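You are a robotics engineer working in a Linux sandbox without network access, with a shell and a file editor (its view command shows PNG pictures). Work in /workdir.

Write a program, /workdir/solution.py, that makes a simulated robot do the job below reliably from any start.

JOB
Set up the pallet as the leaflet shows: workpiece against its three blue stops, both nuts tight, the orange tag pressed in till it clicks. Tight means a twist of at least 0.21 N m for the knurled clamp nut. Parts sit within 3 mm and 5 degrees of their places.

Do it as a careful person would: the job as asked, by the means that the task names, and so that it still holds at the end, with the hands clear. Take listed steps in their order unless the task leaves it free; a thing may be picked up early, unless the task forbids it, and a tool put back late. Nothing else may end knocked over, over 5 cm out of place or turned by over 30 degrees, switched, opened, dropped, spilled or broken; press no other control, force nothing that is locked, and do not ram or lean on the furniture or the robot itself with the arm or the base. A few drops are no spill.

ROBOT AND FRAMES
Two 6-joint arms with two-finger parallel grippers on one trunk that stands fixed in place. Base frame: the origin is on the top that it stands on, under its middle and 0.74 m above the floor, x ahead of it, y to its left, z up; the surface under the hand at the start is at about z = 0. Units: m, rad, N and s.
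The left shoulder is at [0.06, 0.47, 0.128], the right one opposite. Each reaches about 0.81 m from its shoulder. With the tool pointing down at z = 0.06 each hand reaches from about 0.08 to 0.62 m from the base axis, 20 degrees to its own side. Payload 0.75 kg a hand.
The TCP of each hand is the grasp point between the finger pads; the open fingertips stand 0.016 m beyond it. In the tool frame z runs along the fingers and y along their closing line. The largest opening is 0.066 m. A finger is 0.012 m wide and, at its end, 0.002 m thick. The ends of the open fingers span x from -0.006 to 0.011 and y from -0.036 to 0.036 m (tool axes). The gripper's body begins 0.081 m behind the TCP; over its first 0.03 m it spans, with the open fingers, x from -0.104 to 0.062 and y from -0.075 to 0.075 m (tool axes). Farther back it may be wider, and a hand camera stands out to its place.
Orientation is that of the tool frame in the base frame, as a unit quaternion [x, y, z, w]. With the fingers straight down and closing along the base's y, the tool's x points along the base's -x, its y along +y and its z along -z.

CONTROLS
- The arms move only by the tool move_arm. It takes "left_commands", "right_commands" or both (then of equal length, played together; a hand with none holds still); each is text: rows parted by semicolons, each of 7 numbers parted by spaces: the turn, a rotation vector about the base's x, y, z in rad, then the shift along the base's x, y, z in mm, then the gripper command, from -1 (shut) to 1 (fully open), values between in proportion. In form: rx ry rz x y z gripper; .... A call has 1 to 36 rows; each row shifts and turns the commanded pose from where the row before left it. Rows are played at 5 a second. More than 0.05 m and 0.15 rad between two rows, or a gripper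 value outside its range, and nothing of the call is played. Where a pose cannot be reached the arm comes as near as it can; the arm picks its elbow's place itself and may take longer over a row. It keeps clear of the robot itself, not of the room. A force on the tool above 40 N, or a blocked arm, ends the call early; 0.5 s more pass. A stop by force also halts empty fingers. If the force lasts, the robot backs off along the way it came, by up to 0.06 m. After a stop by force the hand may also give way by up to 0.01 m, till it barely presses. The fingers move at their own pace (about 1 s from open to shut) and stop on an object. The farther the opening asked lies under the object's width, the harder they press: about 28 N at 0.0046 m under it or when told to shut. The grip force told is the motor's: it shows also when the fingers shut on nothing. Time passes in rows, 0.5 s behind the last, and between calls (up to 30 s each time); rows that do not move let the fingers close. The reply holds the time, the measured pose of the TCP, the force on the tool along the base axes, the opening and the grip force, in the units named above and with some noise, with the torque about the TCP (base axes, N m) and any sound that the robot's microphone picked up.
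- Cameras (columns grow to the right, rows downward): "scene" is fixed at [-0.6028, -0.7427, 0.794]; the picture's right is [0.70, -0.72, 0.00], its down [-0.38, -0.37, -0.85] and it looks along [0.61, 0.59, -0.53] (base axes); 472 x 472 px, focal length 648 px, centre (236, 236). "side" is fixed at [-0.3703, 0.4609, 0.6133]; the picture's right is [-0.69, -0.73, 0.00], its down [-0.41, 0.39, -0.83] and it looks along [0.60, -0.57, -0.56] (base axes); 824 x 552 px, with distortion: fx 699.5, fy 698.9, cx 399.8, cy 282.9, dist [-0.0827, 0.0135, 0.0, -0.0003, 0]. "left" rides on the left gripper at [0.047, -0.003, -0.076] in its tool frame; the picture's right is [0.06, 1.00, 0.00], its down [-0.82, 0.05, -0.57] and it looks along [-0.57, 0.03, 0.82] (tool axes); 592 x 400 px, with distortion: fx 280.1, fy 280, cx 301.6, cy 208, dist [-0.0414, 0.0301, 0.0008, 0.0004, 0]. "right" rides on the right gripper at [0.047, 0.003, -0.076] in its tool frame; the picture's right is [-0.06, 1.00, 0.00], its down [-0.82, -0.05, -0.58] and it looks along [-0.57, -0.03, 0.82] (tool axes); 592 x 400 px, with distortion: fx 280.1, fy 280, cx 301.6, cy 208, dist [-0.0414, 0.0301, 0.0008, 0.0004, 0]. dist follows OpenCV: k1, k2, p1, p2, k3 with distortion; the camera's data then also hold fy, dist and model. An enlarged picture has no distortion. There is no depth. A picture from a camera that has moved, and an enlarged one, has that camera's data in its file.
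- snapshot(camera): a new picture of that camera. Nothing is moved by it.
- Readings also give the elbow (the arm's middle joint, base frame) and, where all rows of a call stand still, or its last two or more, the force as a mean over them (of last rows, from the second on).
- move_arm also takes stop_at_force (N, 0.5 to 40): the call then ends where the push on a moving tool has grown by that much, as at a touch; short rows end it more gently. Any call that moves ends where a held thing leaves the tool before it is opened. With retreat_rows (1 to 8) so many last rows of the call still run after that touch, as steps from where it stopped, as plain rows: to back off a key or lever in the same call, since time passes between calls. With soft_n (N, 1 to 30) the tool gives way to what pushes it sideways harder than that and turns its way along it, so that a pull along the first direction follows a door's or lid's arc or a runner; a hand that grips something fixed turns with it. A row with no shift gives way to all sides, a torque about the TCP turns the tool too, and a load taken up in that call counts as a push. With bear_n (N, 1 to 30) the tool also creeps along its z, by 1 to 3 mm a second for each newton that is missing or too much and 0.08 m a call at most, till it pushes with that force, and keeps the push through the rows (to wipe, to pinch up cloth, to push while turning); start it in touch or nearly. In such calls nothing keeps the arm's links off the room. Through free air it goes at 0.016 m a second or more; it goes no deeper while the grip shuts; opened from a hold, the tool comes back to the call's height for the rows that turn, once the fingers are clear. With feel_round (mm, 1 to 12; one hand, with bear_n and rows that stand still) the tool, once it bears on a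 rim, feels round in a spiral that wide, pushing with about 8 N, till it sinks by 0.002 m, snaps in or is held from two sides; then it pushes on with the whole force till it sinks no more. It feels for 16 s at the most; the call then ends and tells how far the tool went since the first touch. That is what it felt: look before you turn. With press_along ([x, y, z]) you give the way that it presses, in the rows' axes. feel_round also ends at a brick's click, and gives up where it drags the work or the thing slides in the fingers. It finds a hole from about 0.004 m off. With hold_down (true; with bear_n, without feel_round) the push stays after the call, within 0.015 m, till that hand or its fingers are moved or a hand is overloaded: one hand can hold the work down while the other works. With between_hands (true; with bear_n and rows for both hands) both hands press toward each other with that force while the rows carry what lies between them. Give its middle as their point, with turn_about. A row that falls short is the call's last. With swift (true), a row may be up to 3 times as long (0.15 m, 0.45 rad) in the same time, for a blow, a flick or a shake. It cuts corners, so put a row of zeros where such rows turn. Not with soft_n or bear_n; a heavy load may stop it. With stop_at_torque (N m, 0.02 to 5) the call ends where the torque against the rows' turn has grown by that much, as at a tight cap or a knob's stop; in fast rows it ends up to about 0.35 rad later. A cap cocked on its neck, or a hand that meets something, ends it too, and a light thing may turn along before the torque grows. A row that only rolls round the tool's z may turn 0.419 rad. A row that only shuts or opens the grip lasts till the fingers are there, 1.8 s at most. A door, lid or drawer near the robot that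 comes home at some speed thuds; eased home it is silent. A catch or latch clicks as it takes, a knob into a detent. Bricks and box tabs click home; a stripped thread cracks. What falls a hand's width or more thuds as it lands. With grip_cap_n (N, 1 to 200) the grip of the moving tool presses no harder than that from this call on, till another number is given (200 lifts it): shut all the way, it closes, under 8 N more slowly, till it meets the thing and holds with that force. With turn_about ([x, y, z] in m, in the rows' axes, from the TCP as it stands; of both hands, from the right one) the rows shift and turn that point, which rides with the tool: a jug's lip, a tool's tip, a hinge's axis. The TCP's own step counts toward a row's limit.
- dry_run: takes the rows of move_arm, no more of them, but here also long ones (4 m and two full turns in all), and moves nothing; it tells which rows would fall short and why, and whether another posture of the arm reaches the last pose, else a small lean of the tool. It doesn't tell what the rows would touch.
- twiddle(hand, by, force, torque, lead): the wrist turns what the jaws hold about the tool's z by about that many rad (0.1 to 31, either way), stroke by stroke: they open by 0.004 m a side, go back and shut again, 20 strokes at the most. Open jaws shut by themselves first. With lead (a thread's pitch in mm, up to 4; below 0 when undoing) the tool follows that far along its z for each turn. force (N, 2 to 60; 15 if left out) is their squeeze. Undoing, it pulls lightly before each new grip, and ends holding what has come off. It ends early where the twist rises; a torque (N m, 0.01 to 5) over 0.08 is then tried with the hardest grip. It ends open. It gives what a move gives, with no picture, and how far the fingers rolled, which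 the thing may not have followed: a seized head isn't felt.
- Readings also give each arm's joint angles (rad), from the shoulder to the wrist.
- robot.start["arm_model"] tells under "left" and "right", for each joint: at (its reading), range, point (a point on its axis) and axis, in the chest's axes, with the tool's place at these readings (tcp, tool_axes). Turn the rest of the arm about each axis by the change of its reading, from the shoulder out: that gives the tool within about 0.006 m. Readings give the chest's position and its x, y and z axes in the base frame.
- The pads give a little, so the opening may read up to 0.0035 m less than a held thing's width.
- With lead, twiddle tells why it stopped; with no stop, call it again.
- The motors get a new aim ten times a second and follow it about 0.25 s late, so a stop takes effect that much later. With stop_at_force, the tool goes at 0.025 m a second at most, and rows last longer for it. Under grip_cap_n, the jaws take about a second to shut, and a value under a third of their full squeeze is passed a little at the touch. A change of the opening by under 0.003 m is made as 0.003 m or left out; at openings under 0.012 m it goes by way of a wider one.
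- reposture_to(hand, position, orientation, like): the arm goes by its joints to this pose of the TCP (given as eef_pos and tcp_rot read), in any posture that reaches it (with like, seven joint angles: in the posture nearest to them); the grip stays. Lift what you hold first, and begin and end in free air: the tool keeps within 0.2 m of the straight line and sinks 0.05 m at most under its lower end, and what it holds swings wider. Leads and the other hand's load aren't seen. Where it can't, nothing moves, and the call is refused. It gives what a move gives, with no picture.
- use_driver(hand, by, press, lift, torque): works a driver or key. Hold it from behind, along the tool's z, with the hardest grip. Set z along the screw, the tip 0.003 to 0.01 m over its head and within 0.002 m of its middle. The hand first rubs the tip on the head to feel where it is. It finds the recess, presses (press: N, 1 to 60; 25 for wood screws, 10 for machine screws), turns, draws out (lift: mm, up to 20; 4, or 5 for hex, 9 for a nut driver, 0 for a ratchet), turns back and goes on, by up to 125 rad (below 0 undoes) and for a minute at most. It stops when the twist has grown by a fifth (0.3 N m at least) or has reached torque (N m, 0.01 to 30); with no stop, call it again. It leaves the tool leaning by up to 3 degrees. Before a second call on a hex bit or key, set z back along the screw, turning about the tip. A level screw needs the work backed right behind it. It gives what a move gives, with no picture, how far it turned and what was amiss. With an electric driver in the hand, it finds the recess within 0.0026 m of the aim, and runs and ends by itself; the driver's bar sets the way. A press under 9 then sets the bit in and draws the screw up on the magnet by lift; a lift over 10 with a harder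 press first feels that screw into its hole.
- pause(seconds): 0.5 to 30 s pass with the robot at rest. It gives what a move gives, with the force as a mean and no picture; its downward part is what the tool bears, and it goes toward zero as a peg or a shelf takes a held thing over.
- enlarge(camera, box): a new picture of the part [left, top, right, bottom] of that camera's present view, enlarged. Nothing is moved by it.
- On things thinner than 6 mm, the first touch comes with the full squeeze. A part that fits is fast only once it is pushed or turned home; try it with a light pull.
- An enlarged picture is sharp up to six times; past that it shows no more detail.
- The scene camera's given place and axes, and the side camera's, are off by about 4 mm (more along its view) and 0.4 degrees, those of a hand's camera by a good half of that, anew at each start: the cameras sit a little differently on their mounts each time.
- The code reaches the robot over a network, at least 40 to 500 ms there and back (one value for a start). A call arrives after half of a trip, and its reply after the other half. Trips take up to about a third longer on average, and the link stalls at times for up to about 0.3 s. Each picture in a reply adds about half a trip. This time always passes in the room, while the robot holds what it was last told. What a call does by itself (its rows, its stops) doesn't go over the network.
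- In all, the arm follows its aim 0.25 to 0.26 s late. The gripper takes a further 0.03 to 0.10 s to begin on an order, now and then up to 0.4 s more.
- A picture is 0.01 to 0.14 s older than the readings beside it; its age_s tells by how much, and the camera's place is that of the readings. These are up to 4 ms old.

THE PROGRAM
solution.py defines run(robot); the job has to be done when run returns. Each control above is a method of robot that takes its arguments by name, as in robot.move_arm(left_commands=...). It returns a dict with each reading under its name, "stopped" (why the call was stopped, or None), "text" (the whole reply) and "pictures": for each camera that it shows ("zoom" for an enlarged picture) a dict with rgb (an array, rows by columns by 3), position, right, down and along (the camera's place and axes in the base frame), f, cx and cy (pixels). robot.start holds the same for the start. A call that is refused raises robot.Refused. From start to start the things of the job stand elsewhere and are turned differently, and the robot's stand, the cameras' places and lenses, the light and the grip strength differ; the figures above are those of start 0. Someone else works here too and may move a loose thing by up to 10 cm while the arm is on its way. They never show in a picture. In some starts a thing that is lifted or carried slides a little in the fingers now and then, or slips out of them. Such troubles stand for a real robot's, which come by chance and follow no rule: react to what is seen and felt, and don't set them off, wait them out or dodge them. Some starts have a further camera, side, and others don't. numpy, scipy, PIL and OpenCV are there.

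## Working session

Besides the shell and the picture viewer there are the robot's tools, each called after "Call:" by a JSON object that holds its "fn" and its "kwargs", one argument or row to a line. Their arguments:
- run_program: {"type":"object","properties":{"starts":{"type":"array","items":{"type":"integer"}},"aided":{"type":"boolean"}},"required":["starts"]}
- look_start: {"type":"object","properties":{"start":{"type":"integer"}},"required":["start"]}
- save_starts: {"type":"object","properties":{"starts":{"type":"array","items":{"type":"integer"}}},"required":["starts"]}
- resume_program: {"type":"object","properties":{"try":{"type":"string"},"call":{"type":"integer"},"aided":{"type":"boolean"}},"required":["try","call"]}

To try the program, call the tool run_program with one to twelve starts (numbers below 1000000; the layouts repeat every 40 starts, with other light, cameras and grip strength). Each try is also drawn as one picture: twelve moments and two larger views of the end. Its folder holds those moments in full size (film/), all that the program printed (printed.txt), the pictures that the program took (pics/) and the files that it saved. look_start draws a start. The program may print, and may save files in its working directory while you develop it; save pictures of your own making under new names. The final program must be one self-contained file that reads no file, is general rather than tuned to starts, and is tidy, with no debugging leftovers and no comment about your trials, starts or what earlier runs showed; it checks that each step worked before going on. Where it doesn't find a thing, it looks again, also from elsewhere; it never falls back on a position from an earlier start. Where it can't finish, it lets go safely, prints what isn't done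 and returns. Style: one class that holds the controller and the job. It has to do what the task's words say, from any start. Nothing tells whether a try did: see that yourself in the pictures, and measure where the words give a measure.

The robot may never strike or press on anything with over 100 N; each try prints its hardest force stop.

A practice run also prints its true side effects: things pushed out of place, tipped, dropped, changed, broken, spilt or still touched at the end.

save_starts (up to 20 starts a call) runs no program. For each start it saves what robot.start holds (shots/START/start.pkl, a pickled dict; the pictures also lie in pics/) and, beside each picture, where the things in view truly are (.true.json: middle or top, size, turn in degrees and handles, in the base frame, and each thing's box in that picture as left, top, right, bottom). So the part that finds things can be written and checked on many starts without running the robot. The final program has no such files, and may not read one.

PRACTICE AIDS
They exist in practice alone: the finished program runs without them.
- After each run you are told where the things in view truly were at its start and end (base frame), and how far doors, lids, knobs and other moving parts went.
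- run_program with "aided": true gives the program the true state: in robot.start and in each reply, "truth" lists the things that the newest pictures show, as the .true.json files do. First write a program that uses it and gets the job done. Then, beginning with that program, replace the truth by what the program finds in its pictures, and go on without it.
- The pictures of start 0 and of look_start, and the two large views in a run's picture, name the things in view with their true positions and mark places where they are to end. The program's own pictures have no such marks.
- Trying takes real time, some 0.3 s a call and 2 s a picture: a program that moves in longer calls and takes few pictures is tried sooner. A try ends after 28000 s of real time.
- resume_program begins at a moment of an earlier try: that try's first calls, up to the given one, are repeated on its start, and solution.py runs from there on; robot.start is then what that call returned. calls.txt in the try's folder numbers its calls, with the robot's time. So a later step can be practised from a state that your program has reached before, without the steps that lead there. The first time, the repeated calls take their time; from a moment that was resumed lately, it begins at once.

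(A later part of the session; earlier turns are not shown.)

View /tmp/z110b.png

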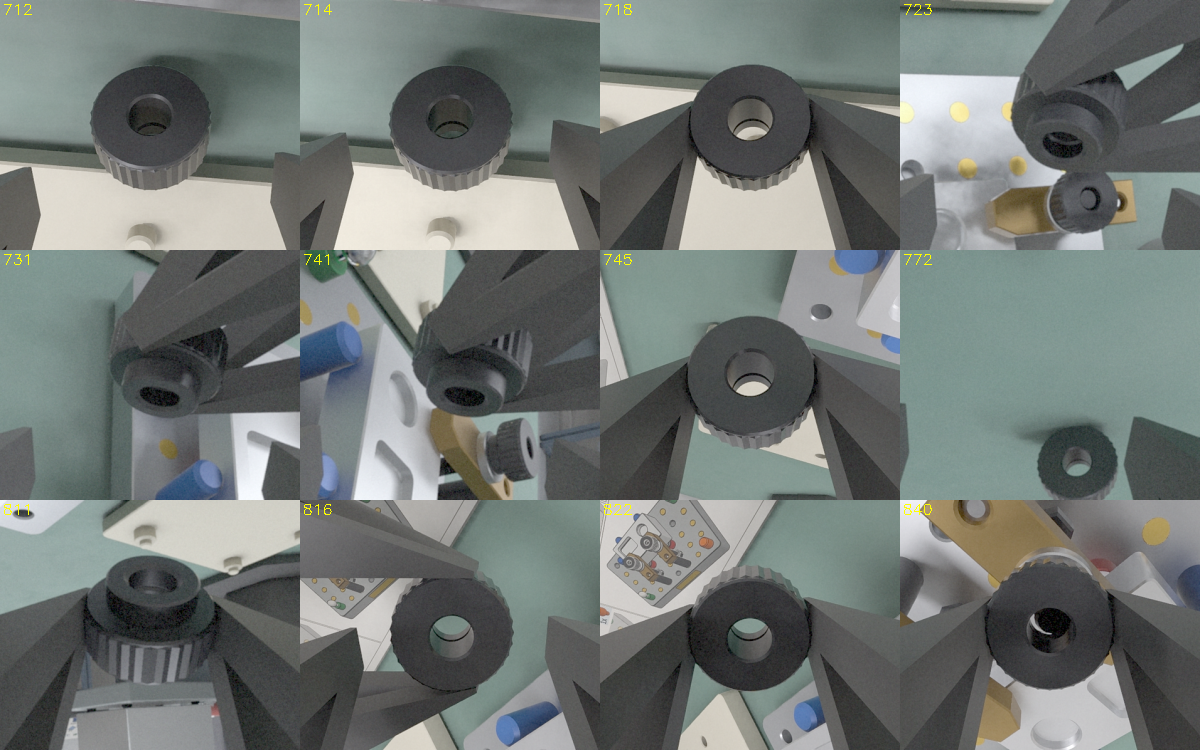

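Call:
{"fn": "run_program", "kwargs": {
  "starts": [116,117,118,119,120,121,123,125,127,128,129,131]
}}

```text
start 116: the program ran to its end; ended at 1383 s after 832 calls; force stops 0; side effects: none; picture: runs/050_start116/film.png
truly, at the start (base frame, m): grid pallet middle [0.145, -0.04, 0.047], turned -90.0 degrees; rest pad middle [0.106, 0.221, 0.022], turned -90.0 degrees; rest pad middle [0.106, 0.175, 0.022], turned -90.0 degrees; rest pad middle [0.107, 0.087, 0.01], turned 1.0 degrees; stop pin middle [0.156, 0.252, 0.022], turned -23.0 degrees; stop pin middle [0.198, 0.175, 0.031], turned -90.0 degrees; stop pin middle [0.198, 0.129, 0.031], turned -90.0 degrees; heel post middle [0.277, 0.109, 0.03], turned -150.0 degrees; heel post middle [0.244, 0.175, 0.038], turned -90.0 degrees; datum ball middle [0.071, 0.15, 0.022], turned -20.0 degrees; datum ball middle [0.152, 0.175, 0.031], turned -90.0 degrees; aluminium workpiece middle [0.191, -0.25, 0.025], turned -85.0 degrees; strap clamp middle [0.091, -0.24, 0.019], turned -85.0 degrees; thick washer middle [0.019, -0.215, 0.023], turned -85.0 degrees; strap clamp middle [0.094, -0.28, 0.019], turned -85.0 degrees; thick washer middle [0.029, -0.318, 0.023], turned -85.0 degrees
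truly, at the end (base frame, m): grid pallet middle [0.145, -0.04, 0.047], turned -90.0 degrees; rest pad middle [0.145, -0.01, 0.025], turned -17.0 degrees; rest pad middle [0.175, -0.04, 0.026], turned 130.0 degrees; rest pad middle [0.145, -0.07, 0.025], turned 42.0 degrees; stop pin middle [0.175, 0.02, 0.035], turned 56.0 degrees; stop pin middle [0.205, -0.07, 0.035], turned 56.0 degrees; stop pin middle [0.205, -0.01, 0.035], turned 11.0 degrees; heel post middle [0.085, -0.07, 0.042], turned 145.0 degrees; heel post middle [0.085, -0.01, 0.042], turned -38.0 degrees; datum ball middle [0.205, -0.13, 0.035], turned -101.0 degrees; datum ball middle [0.085, 0.05, 0.035], turned 68.0 degrees; aluminium workpiece middle [0.168, -0.038, 0.05], turned -90.0 degrees; strap clamp middle [0.114, -0.07, 0.068], turned -91.0 degrees; thick washer middle [0.115, -0.069, 0.077], turned -107.0 degrees; strap clamp middle [0.114, -0.01, 0.068], turned -91.0 degrees; thick washer middle [0.115, -0.01, 0.077], turned 141.0 degrees
The pallet is set up.

start 117: the program ran to its end; ended at 1140 s after 806 calls; force stops 0; side effects: none; picture: runs/050_start117/film.png
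truly, at the start (base frame, m): grid pallet middle [0.145, -0.04, 0.047], turned -90.0 degrees; rest pad middle [0.186, 0.254, 0.013], turned -97.0 degrees; rest pad middle [0.106, 0.175, 0.022], turned -90.0 degrees; rest pad middle [0.106, 0.129, 0.022], turned -90.0 degrees; stop pin middle [0.073, 0.242, 0.022], turned 172.0 degrees; stop pin middle [0.198, 0.175, 0.031], turned -90.0 degrees; stop pin middle [0.198, 0.129, 0.031], turned -90.0 degrees; heel post middle [0.278, 0.245, 0.03], turned -121.0 degrees; heel post middle [0.244, 0.175, 0.038], turned -90.0 degrees; datum ball middle [0.152, 0.221, 0.031], turned -90.0 degrees; datum ball middle [0.183, 0.098, 0.022], turned 83.0 degrees; aluminium workpiece middle [0.216, -0.303, 0.025], turned 176.0 degrees; strap clamp middle [0.116, -0.239, 0.019], turned -93.0 degrees; thick washer middle [0.049, -0.204, 0.023], turned -93.0 degrees; strap clamp middle [0.113, -0.279, 0.019], turned -93.0 degrees; thick washer middle [0.043, -0.307, 0.023], turned -93.0 degrees
truly, at the end (base frame, m): grid pallet middle [0.145, -0.04, 0.047], turned -90.0 degrees; rest pad middle [0.145, -0.07, 0.025], turned 173.0 degrees; rest pad middle [0.145, -0.01, 0.025], turned -179.0 degrees; rest pad middle [0.175, -0.04, 0.026], turned 89.0 degrees; stop pin middle [0.175, 0.02, 0.035], turned -169.0 degrees; stop pin middle [0.205, -0.07, 0.035], turned 123.0 degrees; stop pin middle [0.205, -0.01, 0.035], turned 33.0 degrees; heel post middle [0.085, -0.01, 0.042], turned 100.0 degrees; heel post middle [0.085, -0.07, 0.042], turned -160.0 degrees; datum ball middle [0.085, 0.05, 0.035], turned -85.0 degrees; datum ball middle [0.205, -0.13, 0.035], turned -48.0 degrees; aluminium workpiece middle [0.168, -0.037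, 0.05], turned -90.0 degrees; strap clamp middle [0.114, -0.07, 0.068], turned -90.0 degrees; thick washer middle [0.115, -0.069, 0.077], turned 144.0 degrees; strap clamp middle [0.114, -0.01, 0.068], turned -90.0 degrees; thick washer middle [0.115, -0.009, 0.077], turned 129.0 degrees
carry out: left arm: stopped in row 6 (left hand): the held thing left the tool; the commanded pose is now the measured one
recover: the rest pad has slipped out
The pallet is set up.

start 118: the program ran to its end; ended at 1419 s after 842 calls; force stops 0; side effects: none; picture: runs/050_start118/film.png
truly, at the start (base frame, m): grid pallet middle [0.145, -0.04, 0.047], turned -90.0 degrees; rest pad middle [0.106, 0.221, 0.022], turned -90.0 degrees; rest pad middle [0.03, 0.165, 0.013], turned 99.0 degrees; rest pad middle [0.106, 0.129, 0.022], turned -90.0 degrees; stop pin middle [0.099, 0.253, 0.022], turned 76.0 degrees; stop pin middle [0.198, 0.175, 0.031], turned -90.0 degrees; stop pin middle [0.198, 0.129, 0.031], turned -90.0 degrees; heel post middle [0.244, 0.221, 0.038], turned -90.0 degrees; heel post middle [0.244, 0.175, 0.038], turned -90.0 degrees; datum ball middle [0.152, 0.221, 0.031], turned -90.0 degrees; datum ball middle [0.152, 0.175, 0.031], turned -90.0 degrees; aluminium workpiece middle [0.236, -0.276, 0.025], turned -100.0 degrees; strap clamp middle [0.142, -0.239, 0.019], turned -100.0 degrees; thick washer middle [0.08, -0.195, 0.023], turned -100.0 degrees; strap clamp middle [0.135, -0.278, 0.019], turned -100.0 degrees; thick washer middle [0.062, -0.298, 0.023], turned -100.0 degrees
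truly, at the end (base frame, m): grid pallet middle [0.145, -0.04, 0.047], turned -90.0 degrees; rest pad middle [0.145, -0.01, 0.025], turned -128.0 degrees; rest pad middle [0.145, -0.07, 0.025], turned -16.0 degrees; rest pad middle [0.175, -0.04, 0.026], turned 125.0 degrees; stop pin middle [0.175, 0.021, 0.035], turned 168.0 degrees; stop pin middle [0.205, -0.07, 0.035], turned 124.0 degrees; stop pin middle [0.205, -0.01, 0.035], turned 11.0 degrees; heel post middle [0.085, -0.01, 0.042], turned -22.0 degrees; heel post middle [0.085, -0.07, 0.042], turned 173.0 degrees; datum ball middle [0.085, 0.05, 0.035], turned -60.0 degrees; datum ball middle [0.205, -0.13, 0.035], turned 139.0 degrees; aluminium workpiece middle [0.168, -0.037, 0.05], turned -91.0 degrees; strap clamp middle [0.114, -0.01, 0.068], turned -91.0 degrees; thick washer middle [0.115, -0.069, 0.077], turned 61.0 degrees; strap clamp middle [0.113, -0.07, 0.068], turned -91.0 degrees; thick washer middle [0.115, -0.01, 0.077], turned -91.0 degrees
carry out: the rest pad has swung in the fingers
The pallet is set up.

start 119: the program ran to its end; ended at 1387 s after 854 calls; force stops 0; side effects: none; picture: runs/050_start119/film.png
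truly, at the start (base frame, m): grid pallet middle [0.145, -0.04, 0.047], turned -90.0 degrees; rest pad middle [0.106, 0.221, 0.022], turned -90.0 degrees; rest pad middle [0.106, 0.175, 0.022], turned -90.0 degrees; rest pad middle [0.101, 0.091, 0.009], turned -118.0 degrees; stop pin middle [0.074, 0.235, 0.022], turned -178.0 degrees; stop pin middle [0.198, 0.175, 0.031], turned -90.0 degrees; stop pin middle [0.198, 0.129, 0.031], turned -90.0 degrees; heel post middle [0.185, 0.252, 0.03], turned 84.0 degrees; heel post middle [0.244, 0.175, 0.038], turned -90.0 degrees; datum ball middle [0.152, 0.221, 0.031], turned -90.0 degrees; datum ball middle [0.152, 0.175, 0.031], turned -90.0 degrees; aluminium workpiece middle [0.237, -0.3, 0.025], turned -106.0 degrees; strap clamp middle [0.147, -0.253, 0.019], turned -106.0 degrees; thick washer middle [0.09, -0.203, 0.023], turned -106.0 degrees; strap clamp middle [0.136, -0.291, 0.019], turned -106.0 degrees; thick washer middle [0.061, -0.303, 0.023], turned -106.0 degrees
truly, at the end (base frame, m): grid pallet middle [0.145, -0.04, 0.047], turned -90.0 degrees; rest pad middle [0.145, -0.01, 0.025], turned -23.0 degrees; rest pad middle [0.175, -0.04, 0.026], turned 43.0 degrees; rest pad middle [0.145, -0.07, 0.025], turned 49.0 degrees; stop pin middle [0.175, 0.02, 0.035], turned 146.0 degrees; stop pin middle [0.205, -0.07, 0.035], turned 53.0 degrees; stop pin middle [0.205, -0.01, 0.035], turned 26.0 degrees; heel post middle [0.085, -0.01, 0.042], turned 132.0 degrees; heel post middle [0.085, -0.07, 0.042], turned -150.0 degrees; datum ball middle [0.085, 0.05, 0.035], turned -67.0 degrees; datum ball middle [0.205, -0.13, 0.035], turned 124.0 degrees; aluminium workpiece middle [0.168, -0.038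, 0.05], turned -90.0 degrees; strap clamp middle [0.114, -0.07, 0.068], turned -91.0 degrees; thick washer middle [0.115, -0.07, 0.077], turned -65.0 degrees; strap clamp middle [0.114, -0.01, 0.068], turned -90.0 degrees; thick washer middle [0.115, -0.01, 0.077], turned 120.0 degrees
The pallet is set up.

start 120: the program ran to its end; ended at 1407 s after 791 calls; force stops 0; side effects: none; picture: runs/050_start120/film.png
truly, at the start (base frame, m): grid pallet middle [0.188, -0.051, 0.047], turned 0.0 degrees; rest pad middle [0.28, 0.134, 0.013], turned 37.0 degrees; rest pad middle [0.072, 0.181, 0.013], turned 180.0 degrees; rest pad middle [0.106, 0.129, 0.022], turned -90.0 degrees; stop pin middle [0.28, 0.241, 0.022], turned 133.0 degrees; stop pin middle [0.197, 0.098, 0.022], turned 7.0 degrees; stop pin middle [0.073, 0.129, 0.022], turned -91.0 degrees; heel post middle [0.244, 0.221, 0.038], turned -90.0 degrees; heel post middle [0.244, 0.175, 0.038], turned -90.0 degrees; datum ball middle [0.152, 0.221, 0.031], turned -90.0 degrees; datum ball middle [0.152, 0.175, 0.031], turned -90.0 degrees; aluminium workpiece middle [0.228, -0.285, 0.025], turned -126.0 degrees; strap clamp middle [0.135, -0.217, 0.019], turned -99.0 degrees; thick washer middle [0.072, -0.175, 0.023], turned -99.0 degrees; strap clamp middle [0.129, -0.257, 0.019], turned -99.0 degrees; thick washer middle [0.056, -0.277, 0.023], turned -99.0 degrees
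truly, at the end (base frame, m): grid pallet middle [0.188, -0.051, 0.047], turned 0.0 degrees; rest pad middle [0.188, -0.021, 0.026], turned -153.0 degrees; rest pad middle [0.158, -0.051, 0.025], turned 88.0 degrees; rest pad middle [0.218, -0.051, 0.025], turned -46.0 degrees; stop pin middle [0.158, 0.009, 0.035], turned -68.0 degrees; stop pin middle [0.128, -0.021, 0.035], turned 145.0 degrees; stop pin middle [0.218, 0.009, 0.035], turned 73.0 degrees; heel post middle [0.157, -0.111, 0.042], turned 79.0 degrees; heel post middle [0.217, -0.111, 0.042], turned 77.0 degrees; datum ball middle [0.097, -0.11, 0.035], turned 102.0 degrees; datum ball middle [0.279, 0.008, 0.035], turned 46.0 degrees; aluminium workpiece middle [0.186, -0.028, 0.05], turned -2.0 degrees; strap clamp middle [0.218, -0.082, 0.068], turned -2.0 degrees; thick washer middle [0.217, -0.082, 0.077], turned 145.0 degrees; strap clamp middle [0.158, -0.081, 0.068], turned -1.0 degrees; thick washer middle [0.158, -0.08, 0.077], turned -137.0 degrees
carry out: left arm: stopped in row 4 (left hand): the held thing left the tool; the commanded pose is now the measured one
recover: the rest pad has slipped out
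The pallet is set up.

start 121: the program ran to its end; ended at 1244 s after 782 calls; force stops 0; side effects: none; picture: runs/050_start121/film.png
truly, at the start (base frame, m): grid pallet middle [0.145, -0.04, 0.047], turned -90.0 degrees; rest pad middle [0.14, 0.254, 0.013], turned 175.0 degrees; rest pad middle [0.106, 0.175, 0.022], turned -90.0 degrees; rest pad middle [0.106, 0.129, 0.022], turned -90.0 degrees; stop pin middle [0.278, 0.215, 0.022], turned 4.0 degrees; stop pin middle [0.203, 0.097, 0.022], turned 154.0 degrees; stop pin middle [0.198, 0.129, 0.031], turned -90.0 degrees; heel post middle [0.237, 0.287, 0.009], turned -179.0 degrees; heel post middle [0.244, 0.175, 0.038], turned -90.0 degrees; datum ball middle [0.152, 0.221, 0.031], turned -90.0 degrees; datum ball middle [0.152, 0.175, 0.031], turned -90.0 degrees; aluminium workpiece middle [0.246, -0.303, 0.025], turned -104.0 degrees; strap clamp middle [0.155, -0.26, 0.019], turned -104.0 degrees; thick washer middle [0.096, -0.212, 0.023], turned -104.0 degrees; strap clamp middle [0.146, -0.298, 0.019], turned -104.0 degrees; thick washer middle [0.071, -0.313, 0.023], turned -104.0 degrees
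truly, at the end (base frame, m): grid pallet middle [0.145, -0.04, 0.047], turned -90.0 degrees; rest pad middle [0.145, -0.07, 0.025], turned -90.0 degrees; rest pad middle [0.145, -0.01, 0.025], turned 162.0 degrees; rest pad middle [0.175, -0.04, 0.026], turned 31.0 degrees; stop pin middle [0.205, -0.07, 0.035], turned 101.0 degrees; stop pin middle [0.175, 0.02, 0.035], turned -13.0 degrees; stop pin middle [0.205, -0.01, 0.035], turned 34.0 degrees; heel post middle [0.085, -0.01, 0.042], turned 115.0 degrees; heel post middle [0.085, -0.07, 0.042], turned 139.0 degrees; datum ball middle [0.085, 0.05, 0.035], turned 34.0 degrees; datum ball middle [0.205, -0.13, 0.035], turned 44.0 degrees; aluminium workpiece middle [0.168, -0.038, 0.05], turned -90.0 degrees; strap clamp middle [0.114, -0.07, 0.068], turned -90.0 degrees; thick washer middle [0.115, -0.069, 0.077], turned -69.0 degrees; strap clamp middle [0.114, -0.01, 0.068], turned -90.0 degrees; thick washer middle [0.115, -0.01, 0.077], turned 122.0 degrees
carry out: no clear way for the left arm
The pallet is set up.

start 123: the program ran to its end; ended at 1115 s after 755 calls; force stops 0; side effects: none; picture: runs/050_start123/film.png
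truly, at the start (base frame, m): grid pallet middle [0.145, -0.04, 0.047], turned -90.0 degrees; rest pad middle [0.106, 0.221, 0.022], turned -90.0 degrees; rest pad middle [0.106, 0.175, 0.022], turned -90.0 degrees; rest pad middle [0.106, 0.129, 0.022], turned -90.0 degrees; stop pin middle [0.168, 0.255, 0.022], turned 176.0 degrees; stop pin middle [0.23, 0.098, 0.022], turned 161.0 degrees; stop pin middle [0.186, 0.089, 0.018], turned 50.0 degrees; heel post middle [0.28, 0.134, 0.03], turned 109.0 degrees; heel post middle [0.244, 0.175, 0.038], turned -90.0 degrees; datum ball middle [0.152, 0.221, 0.031], turned -90.0 degrees; datum ball middle [0.073, 0.145, 0.022], turned -98.0 degrees; aluminium workpiece middle [0.257, -0.279, 0.025], turned -97.0 degrees; strap clamp middle [0.161, -0.247, 0.019], turned -97.0 degrees; thick washer middle [0.096, -0.207, 0.023], turned -97.0 degrees; strap clamp middle [0.156, -0.287, 0.019], turned -97.0 degrees; thick washer middle [0.084, -0.31, 0.023], turned -97.0 degrees
truly, at the end (base frame, m): grid pallet middle [0.145, -0.04, 0.047], turned -90.0 degrees; rest pad middle [0.145, -0.07, 0.025], turned 168.0 degrees; rest pad middle [0.145, -0.01, 0.025], turned 141.0 degrees; rest pad middle [0.175, -0.04, 0.026], turned 81.0 degrees; stop pin middle [0.205, -0.07, 0.035], turned 57.0 degrees; stop pin middle [0.205, -0.01, 0.035], turned 84.0 degrees; stop pin middle [0.175, 0.02, 0.035], turned 11.0 degrees; heel post middle [0.085, -0.07, 0.042], turned 140.0 degrees; heel post middle [0.085, -0.01, 0.042], turned -71.0 degrees; datum ball middle [0.085, 0.05, 0.035], turned -84.0 degrees; datum ball middle [0.205, -0.13, 0.035], turned -172.0 degrees; aluminium workpiece middle [0.168, -0.038, 0.05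], turned -90.0 degrees; strap clamp middle [0.114, -0.069, 0.068], turned -90.0 degrees; thick washer middle [0.115, -0.07, 0.077], turned 33.0 degrees; strap clamp middle [0.114, -0.009, 0.068], turned -90.0 degrees; thick washer middle [0.115, -0.01, 0.077], turned -20.0 degrees
The pallet is set up.

start 125: the program ran to its end; ended at 2486 s after 1437 calls; force stops 0; side effects: none; picture: runs/050_start125/film.png
truly, at the start (base frame, m): grid pallet middle [0.145, -0.04, 0.047], turned -90.0 degrees; rest pad middle [0.089, 0.255, 0.013], turned 17.0 degrees; rest pad middle [0.052, 0.145, 0.01], turned 86.0 degrees; rest pad middle [0.106, 0.129, 0.022], turned -90.0 degrees; stop pin middle [0.278, 0.185, 0.022], turned 138.0 degrees; stop pin middle [0.198, 0.175, 0.031], turned -90.0 degrees; stop pin middle [0.072, 0.106, 0.022], turned -99.0 degrees; heel post middle [0.308, 0.227, 0.009], turned 84.0 degrees; heel post middle [0.244, 0.175, 0.038], turned -90.0 degrees; datum ball middle [0.113, 0.097, 0.022], turned -2.0 degrees; datum ball middle [0.211, 0.091, 0.008], turned -121.0 degrees; aluminium workpiece middle [0.19, -0.265, 0.025], turned -92.0 degrees; strap clamp middle [0.091, -0.242, 0.019], turned -92.0 degrees; thick washer middle [0.023, -0.208, 0.023], turned -92.0 degrees; strap clamp middle [0.09, -0.282, 0.019], turned -92.0 degrees; thick washer middle [0.02, -0.312, 0.023], turned -92.0 degrees
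truly, at the end (base frame, m): grid pallet middle [0.145, -0.04, 0.047], turned -90.0 degrees; rest pad middle [0.145, -0.01, 0.026], turned 109.0 degrees; rest pad middle [0.145, -0.07, 0.026], turned -97.0 degrees; rest pad middle [0.175, -0.04, 0.026], turned 75.0 degrees; stop pin middle [0.175, 0.021, 0.035], turned 174.0 degrees; stop pin middle [0.206, -0.07, 0.035], turned 56.0 degrees; stop pin middle [0.206, -0.01, 0.035], turned -168.0 degrees; heel post middle [0.085, -0.01, 0.042], turned 90.0 degrees; heel post middle [0.085, -0.07, 0.042], turned 129.0 degrees; datum ball middle [0.205, -0.13, 0.035], turned -132.0 degrees; datum ball middle [0.085, 0.05, 0.035], turned -37.0 degrees; aluminium workpiece middle [0.169, -0.037, 0.051], turned -90.0 degrees; strap clamp middle [0.114, -0.07, 0.069], turned -90.0 degrees; thick washer middle [0.115, -0.07, 0.077], turned 170.0 degrees; strap clamp middle [0.114, -0.01, 0.069], turned -90.0 degrees; thick washer middle [0.02, -0.312, 0.023], turned -92.0 degrees
carry out: can't get hold of a washer
carry out: the washer is not where it was
carry out: the washer is not where it was
carry out: no washer is to be seen
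carry out: the washer is not where it was
carry out: the washer is not where it was
carry out: the washer is not where it was
carry out: can't get hold of a washer
carry out: can't get hold of a washer
carry out: the washer is not where it was
carry out: the washer is not where it was
Not done: washer, nut, nut, tag

start 127: the program ran to its end; ended at 1502 s after 849 calls; force stops 0; side effects: none; picture: runs/050_start127/film.png
truly, at the start (base frame, m): grid pallet middle [0.145, -0.04, 0.047], turned -90.0 degrees; rest pad middle [0.03, 0.224, 0.013], turned -10.0 degrees; rest pad middle [0.027, 0.118, 0.013], turned 84.0 degrees; rest pad middle [0.106, 0.129, 0.022], turned -90.0 degrees; stop pin middle [0.146, 0.271, 0.008], turned -3.0 degrees; stop pin middle [0.198, 0.175, 0.031], turned -90.0 degrees; stop pin middle [0.198, 0.129, 0.031], turned -90.0 degrees; heel post middle [0.244, 0.221, 0.038], turned -90.0 degrees; heel post middle [0.244, 0.175, 0.038], turned -90.0 degrees; datum ball middle [0.277, 0.101, 0.022], turned -102.0 degrees; datum ball middle [0.152, 0.175, 0.031], turned -90.0 degrees; aluminium workpiece middle [0.263, -0.282, 0.025], turned -102.0 degrees; strap clamp middle [0.171, -0.241, 0.019], turned -102.0 degrees; thick washer middle [0.11, -0.195, 0.023], turned -102.0 degrees; strap clamp middle [0.162, -0.28, 0.019], turned -102.0 degrees; thick washer middle [0.088, -0.297, 0.023], turned -102.0 degrees
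truly, at the end (base frame, m): grid pallet middle [0.145, -0.04, 0.047], turned -90.0 degrees; rest pad middle [0.145, -0.07, 0.025], turned -126.0 degrees; rest pad middle [0.145, -0.01, 0.025], turned 118.0 degrees; rest pad middle [0.175, -0.04, 0.026], turned 151.0 degrees; stop pin middle [0.175, 0.02, 0.035], turned 11.0 degrees; stop pin middle [0.205, -0.07, 0.035], turned 56.0 degrees; stop pin middle [0.205, -0.01, 0.035], turned 56.0 degrees; heel post middle [0.085, -0.01, 0.042], turned -46.0 degrees; heel post middle [0.085, -0.07, 0.042], turned -139.0 degrees; datum ball middle [0.205, -0.13, 0.035], turned 29.0 degrees; datum ball middle [0.085, 0.05, 0.035], turned 51.0 degrees; aluminium workpiece middle [0.168, -0.038, 0.05], turned -90.0 degrees; strap clamp middle [0.114, -0.07, 0.068], turned -90.0 degrees; thick washer middle [0.115, -0.069, 0.077], turned 147.0 degrees; strap clamp middle [0.114, -0.01, 0.068], turned -90.0 degrees; thick washer middle [0.115, -0.01, 0.077], turned 152.0 degrees
carry out: the workpiece does not sit right
The pallet is set up.

start 128: the program ran to its end; ended at 1203 s after 789 calls; force stops 0; side effects: none; picture: runs/050_start128/film.png
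truly, at the start (base frame, m): grid pallet middle [0.145, -0.04, 0.047], turned -90.0 degrees; rest pad middle [0.077, 0.293, 0.013], turned 105.0 degrees; rest pad middle [0.106, 0.175, 0.022], turned -90.0 degrees; rest pad middle [0.108, 0.084, 0.01], turned -4.0 degrees; stop pin middle [0.28, 0.221, 0.022], turned -112.0 degrees; stop pin middle [0.198, 0.175, 0.031], turned -90.0 degrees; stop pin middle [0.072, 0.14, 0.022], turned -24.0 degrees; heel post middle [0.244, 0.221, 0.038], turned -90.0 degrees; heel post middle [0.244, 0.175, 0.038], turned -90.0 degrees; datum ball middle [0.152, 0.221, 0.031], turned -90.0 degrees; datum ball middle [0.152, 0.175, 0.031], turned -90.0 degrees; aluminium workpiece middle [0.271, -0.27, 0.025], turned -96.0 degrees; strap clamp middle [0.175, -0.239, 0.019], turned -96.0 degrees; thick washer middle [0.109, -0.2, 0.023], turned -96.0 degrees; strap clamp middle [0.17, -0.279, 0.019], turned -96.0 degrees; thick washer middle [0.098, -0.303, 0.023], turned -96.0 degrees
truly, at the end (base frame, m): grid pallet middle [0.145, -0.04, 0.047], turned -90.0 degrees; rest pad middle [0.145, -0.01, 0.025], turned 113.0 degrees; rest pad middle [0.175, -0.04, 0.026], turned 113.0 degrees; rest pad middle [0.145, -0.07, 0.025], turned 66.0 degrees; stop pin middle [0.175, 0.021, 0.035], turned 123.0 degrees; stop pin middle [0.205, -0.01, 0.035], turned -11.0 degrees; stop pin middle [0.205, -0.07, 0.035], turned -101.0 degrees; heel post middle [0.085, -0.01, 0.042], turned -152.0 degrees; heel post middle [0.085, -0.07, 0.042], turned -142.0 degrees; datum ball middle [0.085, 0.05, 0.035], turned -81.0 degrees; datum ball middle [0.205, -0.13, 0.035], turned 137.0 degrees; aluminium workpiece middle [0.168, -0.037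, 0.05], turned -90.0 degrees; strap clamp middle [0.114, -0.069, 0.068], turned -90.0 degrees; thick washer middle [0.115, -0.069, 0.077], turned -98.0 degrees; strap clamp middle [0.114, -0.01, 0.068], turned -90.0 degrees; thick washer middle [0.115, -0.01, 0.077], turned 154.0 degrees
The pallet is set up.

start 129: the program ran to its end; ended at 1168 s after 815 calls; force stops 0; side effects: none; picture: runs/050_start129/film.png
truly, at the start (base frame, m): grid pallet middle [0.186, -0.066, 0.047], turned 3.0 degrees; rest pad middle [0.07, 0.114, 0.013], turned 33.0 degrees; rest pad middle [0.106, 0.175, 0.022], turned -90.0 degrees; rest pad middle [0.106, 0.129, 0.022], turned -90.0 degrees; stop pin middle [0.199, 0.255, 0.022], turned 77.0 degrees; stop pin middle [0.198, 0.175, 0.031], turned -90.0 degrees; stop pin middle [0.198, 0.129, 0.031], turned -90.0 degrees; heel post middle [0.244, 0.221, 0.038], turned -90.0 degrees; heel post middle [0.244, 0.175, 0.038], turned -90.0 degrees; datum ball middle [0.152, 0.175, 0.031], turned -90.0 degrees; aluminium workpiece middle [0.23, -0.277, 0.025], turned -97.0 degrees; strap clamp middle [0.135, -0.245, 0.019], turned -97.0 degrees; thick washer middle [0.07, -0.204, 0.023], turned -97.0 degrees; strap clamp middle [0.13, -0.284, 0.019], turned -97.0 degrees; thick washer middle [0.057, -0.308, 0.023], turned -97.0 degrees; knurled clamp nut middle [0.174, -0.199, 0.022], turned 153.0 degrees
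truly, at the end (base frame, m): grid pallet middle [0.186, -0.066, 0.047], turned 3.0 degrees; rest pad middle [0.184, -0.036, 0.026], turned 163.0 degrees; rest pad middle [0.216, -0.064, 0.025], turned -79.0 degrees; rest pad middle [0.156, -0.068, 0.025], turned -97.0 degrees; stop pin middle [0.124, -0.039, 0.035], turned -121.0 degrees; stop pin middle [0.213, -0.004, 0.035], turned 3.0 degrees; stop pin middle [0.153, -0.007, 0.035], turned 126.0 degrees; heel post middle [0.159, -0.128, 0.042], turned 98.0 degrees; heel post middle [0.219, -0.124, 0.042], turned -28.0 degrees; datum ball middle [0.099, -0.131, 0.035], turned 172.0 degrees; datum ball middle [0.273, -0.001, 0.035], turned -39.0 degrees; aluminium workpiece middle [0.182, -0.043, 0.05], turned 2.0 degrees; strap clamp middle [0.218, -0.095, 0.068], turned 2.0 degrees; thick washer middle [0.217, -0.095, 0.077], turned -65.0 degrees; strap clamp middle [0.157, -0.098, 0.068], turned 3.0 degrees; thick washer middle [0.158, -0.097, 0.077], turned -50.0 degrees
The pallet is set up.

start 131: the program ran to its end; ended at 1322 s after 915 calls; force stops 0; side effects: none; picture: runs/050_start131/film.png
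truly, at the start (base frame, m): grid pallet middle [0.145, -0.04, 0.047], turned -90.0 degrees; rest pad middle [0.106, 0.221, 0.022], turned -90.0 degrees; rest pad middle [0.106, 0.175, 0.022], turned -90.0 degrees; rest pad middle [0.248, 0.05, 0.013], turned -121.0 degrees; stop pin middle [0.278, 0.164, 0.022], turned -158.0 degrees; stop pin middle [0.198, 0.175, 0.031], turned -90.0 degrees; stop pin middle [0.198, 0.129, 0.031], turned -90.0 degrees; heel post middle [0.171, 0.255, 0.03], turned -56.0 degrees; heel post middle [0.244, 0.175, 0.038], turned -90.0 degrees; datum ball middle [0.152, 0.221, 0.031], turned -90.0 degrees; datum ball middle [0.152, 0.175, 0.031], turned -90.0 degrees; aluminium workpiece middle [0.249, -0.257, 0.025], turned -90.0 degrees; strap clamp middle [0.15, -0.237, 0.019], turned -90.0 degrees; thick washer middle [0.081, -0.206, 0.023], turned -90.0 degrees; strap clamp middle [0.192, -0.321, 0.019], turned -179.0 degrees; thick washer middle [0.082, -0.31, 0.023], turned -90.0 degrees
truly, at the end (base frame, m): grid pallet middle [0.145, -0.04, 0.047], turned -90.0 degrees; rest pad middle [0.145, -0.07, 0.025], turned 64.0 degrees; rest pad middle [0.175, -0.04, 0.026], turned -87.0 degrees; rest pad middle [0.145, -0.01, 0.025], turned -48.0 degrees; stop pin middle [0.175, 0.021, 0.035], turned -12.0 degrees; stop pin middle [0.205, -0.07, 0.035], turned 56.0 degrees; stop pin middle [0.205, -0.01, 0.035], turned -147.0 degrees; heel post middle [0.085, -0.01, 0.042], turned -11.0 degrees; heel post middle [0.085, -0.07, 0.042], turned -162.0 degrees; datum ball middle [0.085, 0.05, 0.035], turned -87.0 degrees; datum ball middle [0.205, -0.13, 0.035], turned 54.0 degrees; aluminium workpiece middle [0.168, -0.037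, 0.05], turned -90.0 degrees; strap clamp middle [0.114, -0.01, 0.068], turned -90.0 degrees; thick washer middle [0.115, -0.069, 0.077], turned -7.0 degrees; strap clamp middle [0.114, -0.07, 0.068], turned -90.0 degrees; thick washer middle [0.115, -0.01, 0.077], turned -45.0 degrees
carry out: the rest pad won't go in
carry out: the rest pad won't go in
carry out: left arm: stopped in row 6 (left hand): the held thing left the tool; the commanded pose is now the measured one
recover: the rest pad has slipped out
carry out: left arm: stopped in row 6 (left hand): the held thing left the tool; the commanded pose is now the measured one
recover: the stop pin has slipped out
carry out: right arm: stopped in row 6 (right hand): the held thing left the tool; the commanded pose is now the measured one
recover: the strap has slipped out
The pallet is set up.
```

```bash
cd /workdir && cmp solution.py dev/final_v1.py && echo same && rm -f /tmp/ends_050.png && python3 dev/ends.py 050; ls runs | grep 050; ls runs/050_start125 runs/050_start125/pics | head -100; cat runs/050_start125/printed.txt
```

```text
same
050_start116
050_start117
050_start118
050_start119
050_start120
050_start121
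050_start123
050_start125
050_start127
050_start128
050_start129
050_start131
runs/050_start125:
calls.txt
film
film.png
pics
printed.txt
solution.py

runs/050_start125/pics:
000_left.json
000_left.png
000_right.json
000_right.png
000_scene.json
000_scene.png
000_side.json
000_side.png
004_left.json
004_left.png
006_left.json
006_left.png
009_left.json
009_left.png
011_left.json
011_left.png
014_left.json
014_left.png
016_left.json
016_left.png
018_left.json
018_left.png
021_left.json
021_left.png
024_left.json
024_left.png
026_left.json
026_left.png
029_left.json
029_left.png
031_left.json
031_left.png
036_right.json
036_right.png
038_right.json
038_right.png
041_right.json
041_right.png
043_right.json
043_right.png
046_right.json
046_right.png
048_right.json
048_right.png
051_right.json
051_right.png
053_right.json
053_right.png
056_right.json
056_right.png
058_right.json
058_right.png
061_right.json
061_right.png
063_right.json
063_right.png
066_scene.json
066_scene.png
070_zoom.json
070_zoom.png
072_zoom.json
072_zoom.png
082_zoom.json
082_zoom.png
085_zoom.json
085_zoom.png
086_left.json
086_left.png
088_left.json
088_left.png
090_left.json
090_left.png
095_zoom.json
095_zoom.png
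098_left.json
098_left.png
099_zoom.json
099_zoom.png
1001_left.json
1001_left.png
1003_left.json
1003_left.png
1005_left.json
1005_left.png
1007_left.json
1007_left.png
1009_left.json
1009_left.png
1011_left.json
1011_left.png
1013_left.json
carry out: can't get hold of a washer
carry out: the washer is not where it was
carry out: the washer is not where it was
carry out: no washer is to be seen
carry out: the washer is not where it was
carry out: the washer is not where it was
carry out: the washer is not where it was
carry out: can't get hold of a washer
carry out: can't get hold of a washer
carry out: the washer is not where it was
carry out: the washer is not where it was
Not done: washer, nut, nut, tag
```

```bash
cd /workdir; wc -l src/*.py
```

```text
   201 src/m1_geom.py
   178 src/m2_shapes.py
   137 src/m3_things.py
   304 src/m4_sight.py
   119 src/m5_room.py
   193 src/m6_find.py
   413 src/m8_job.py
   580 src/m9_steps.py
  2125 total
```

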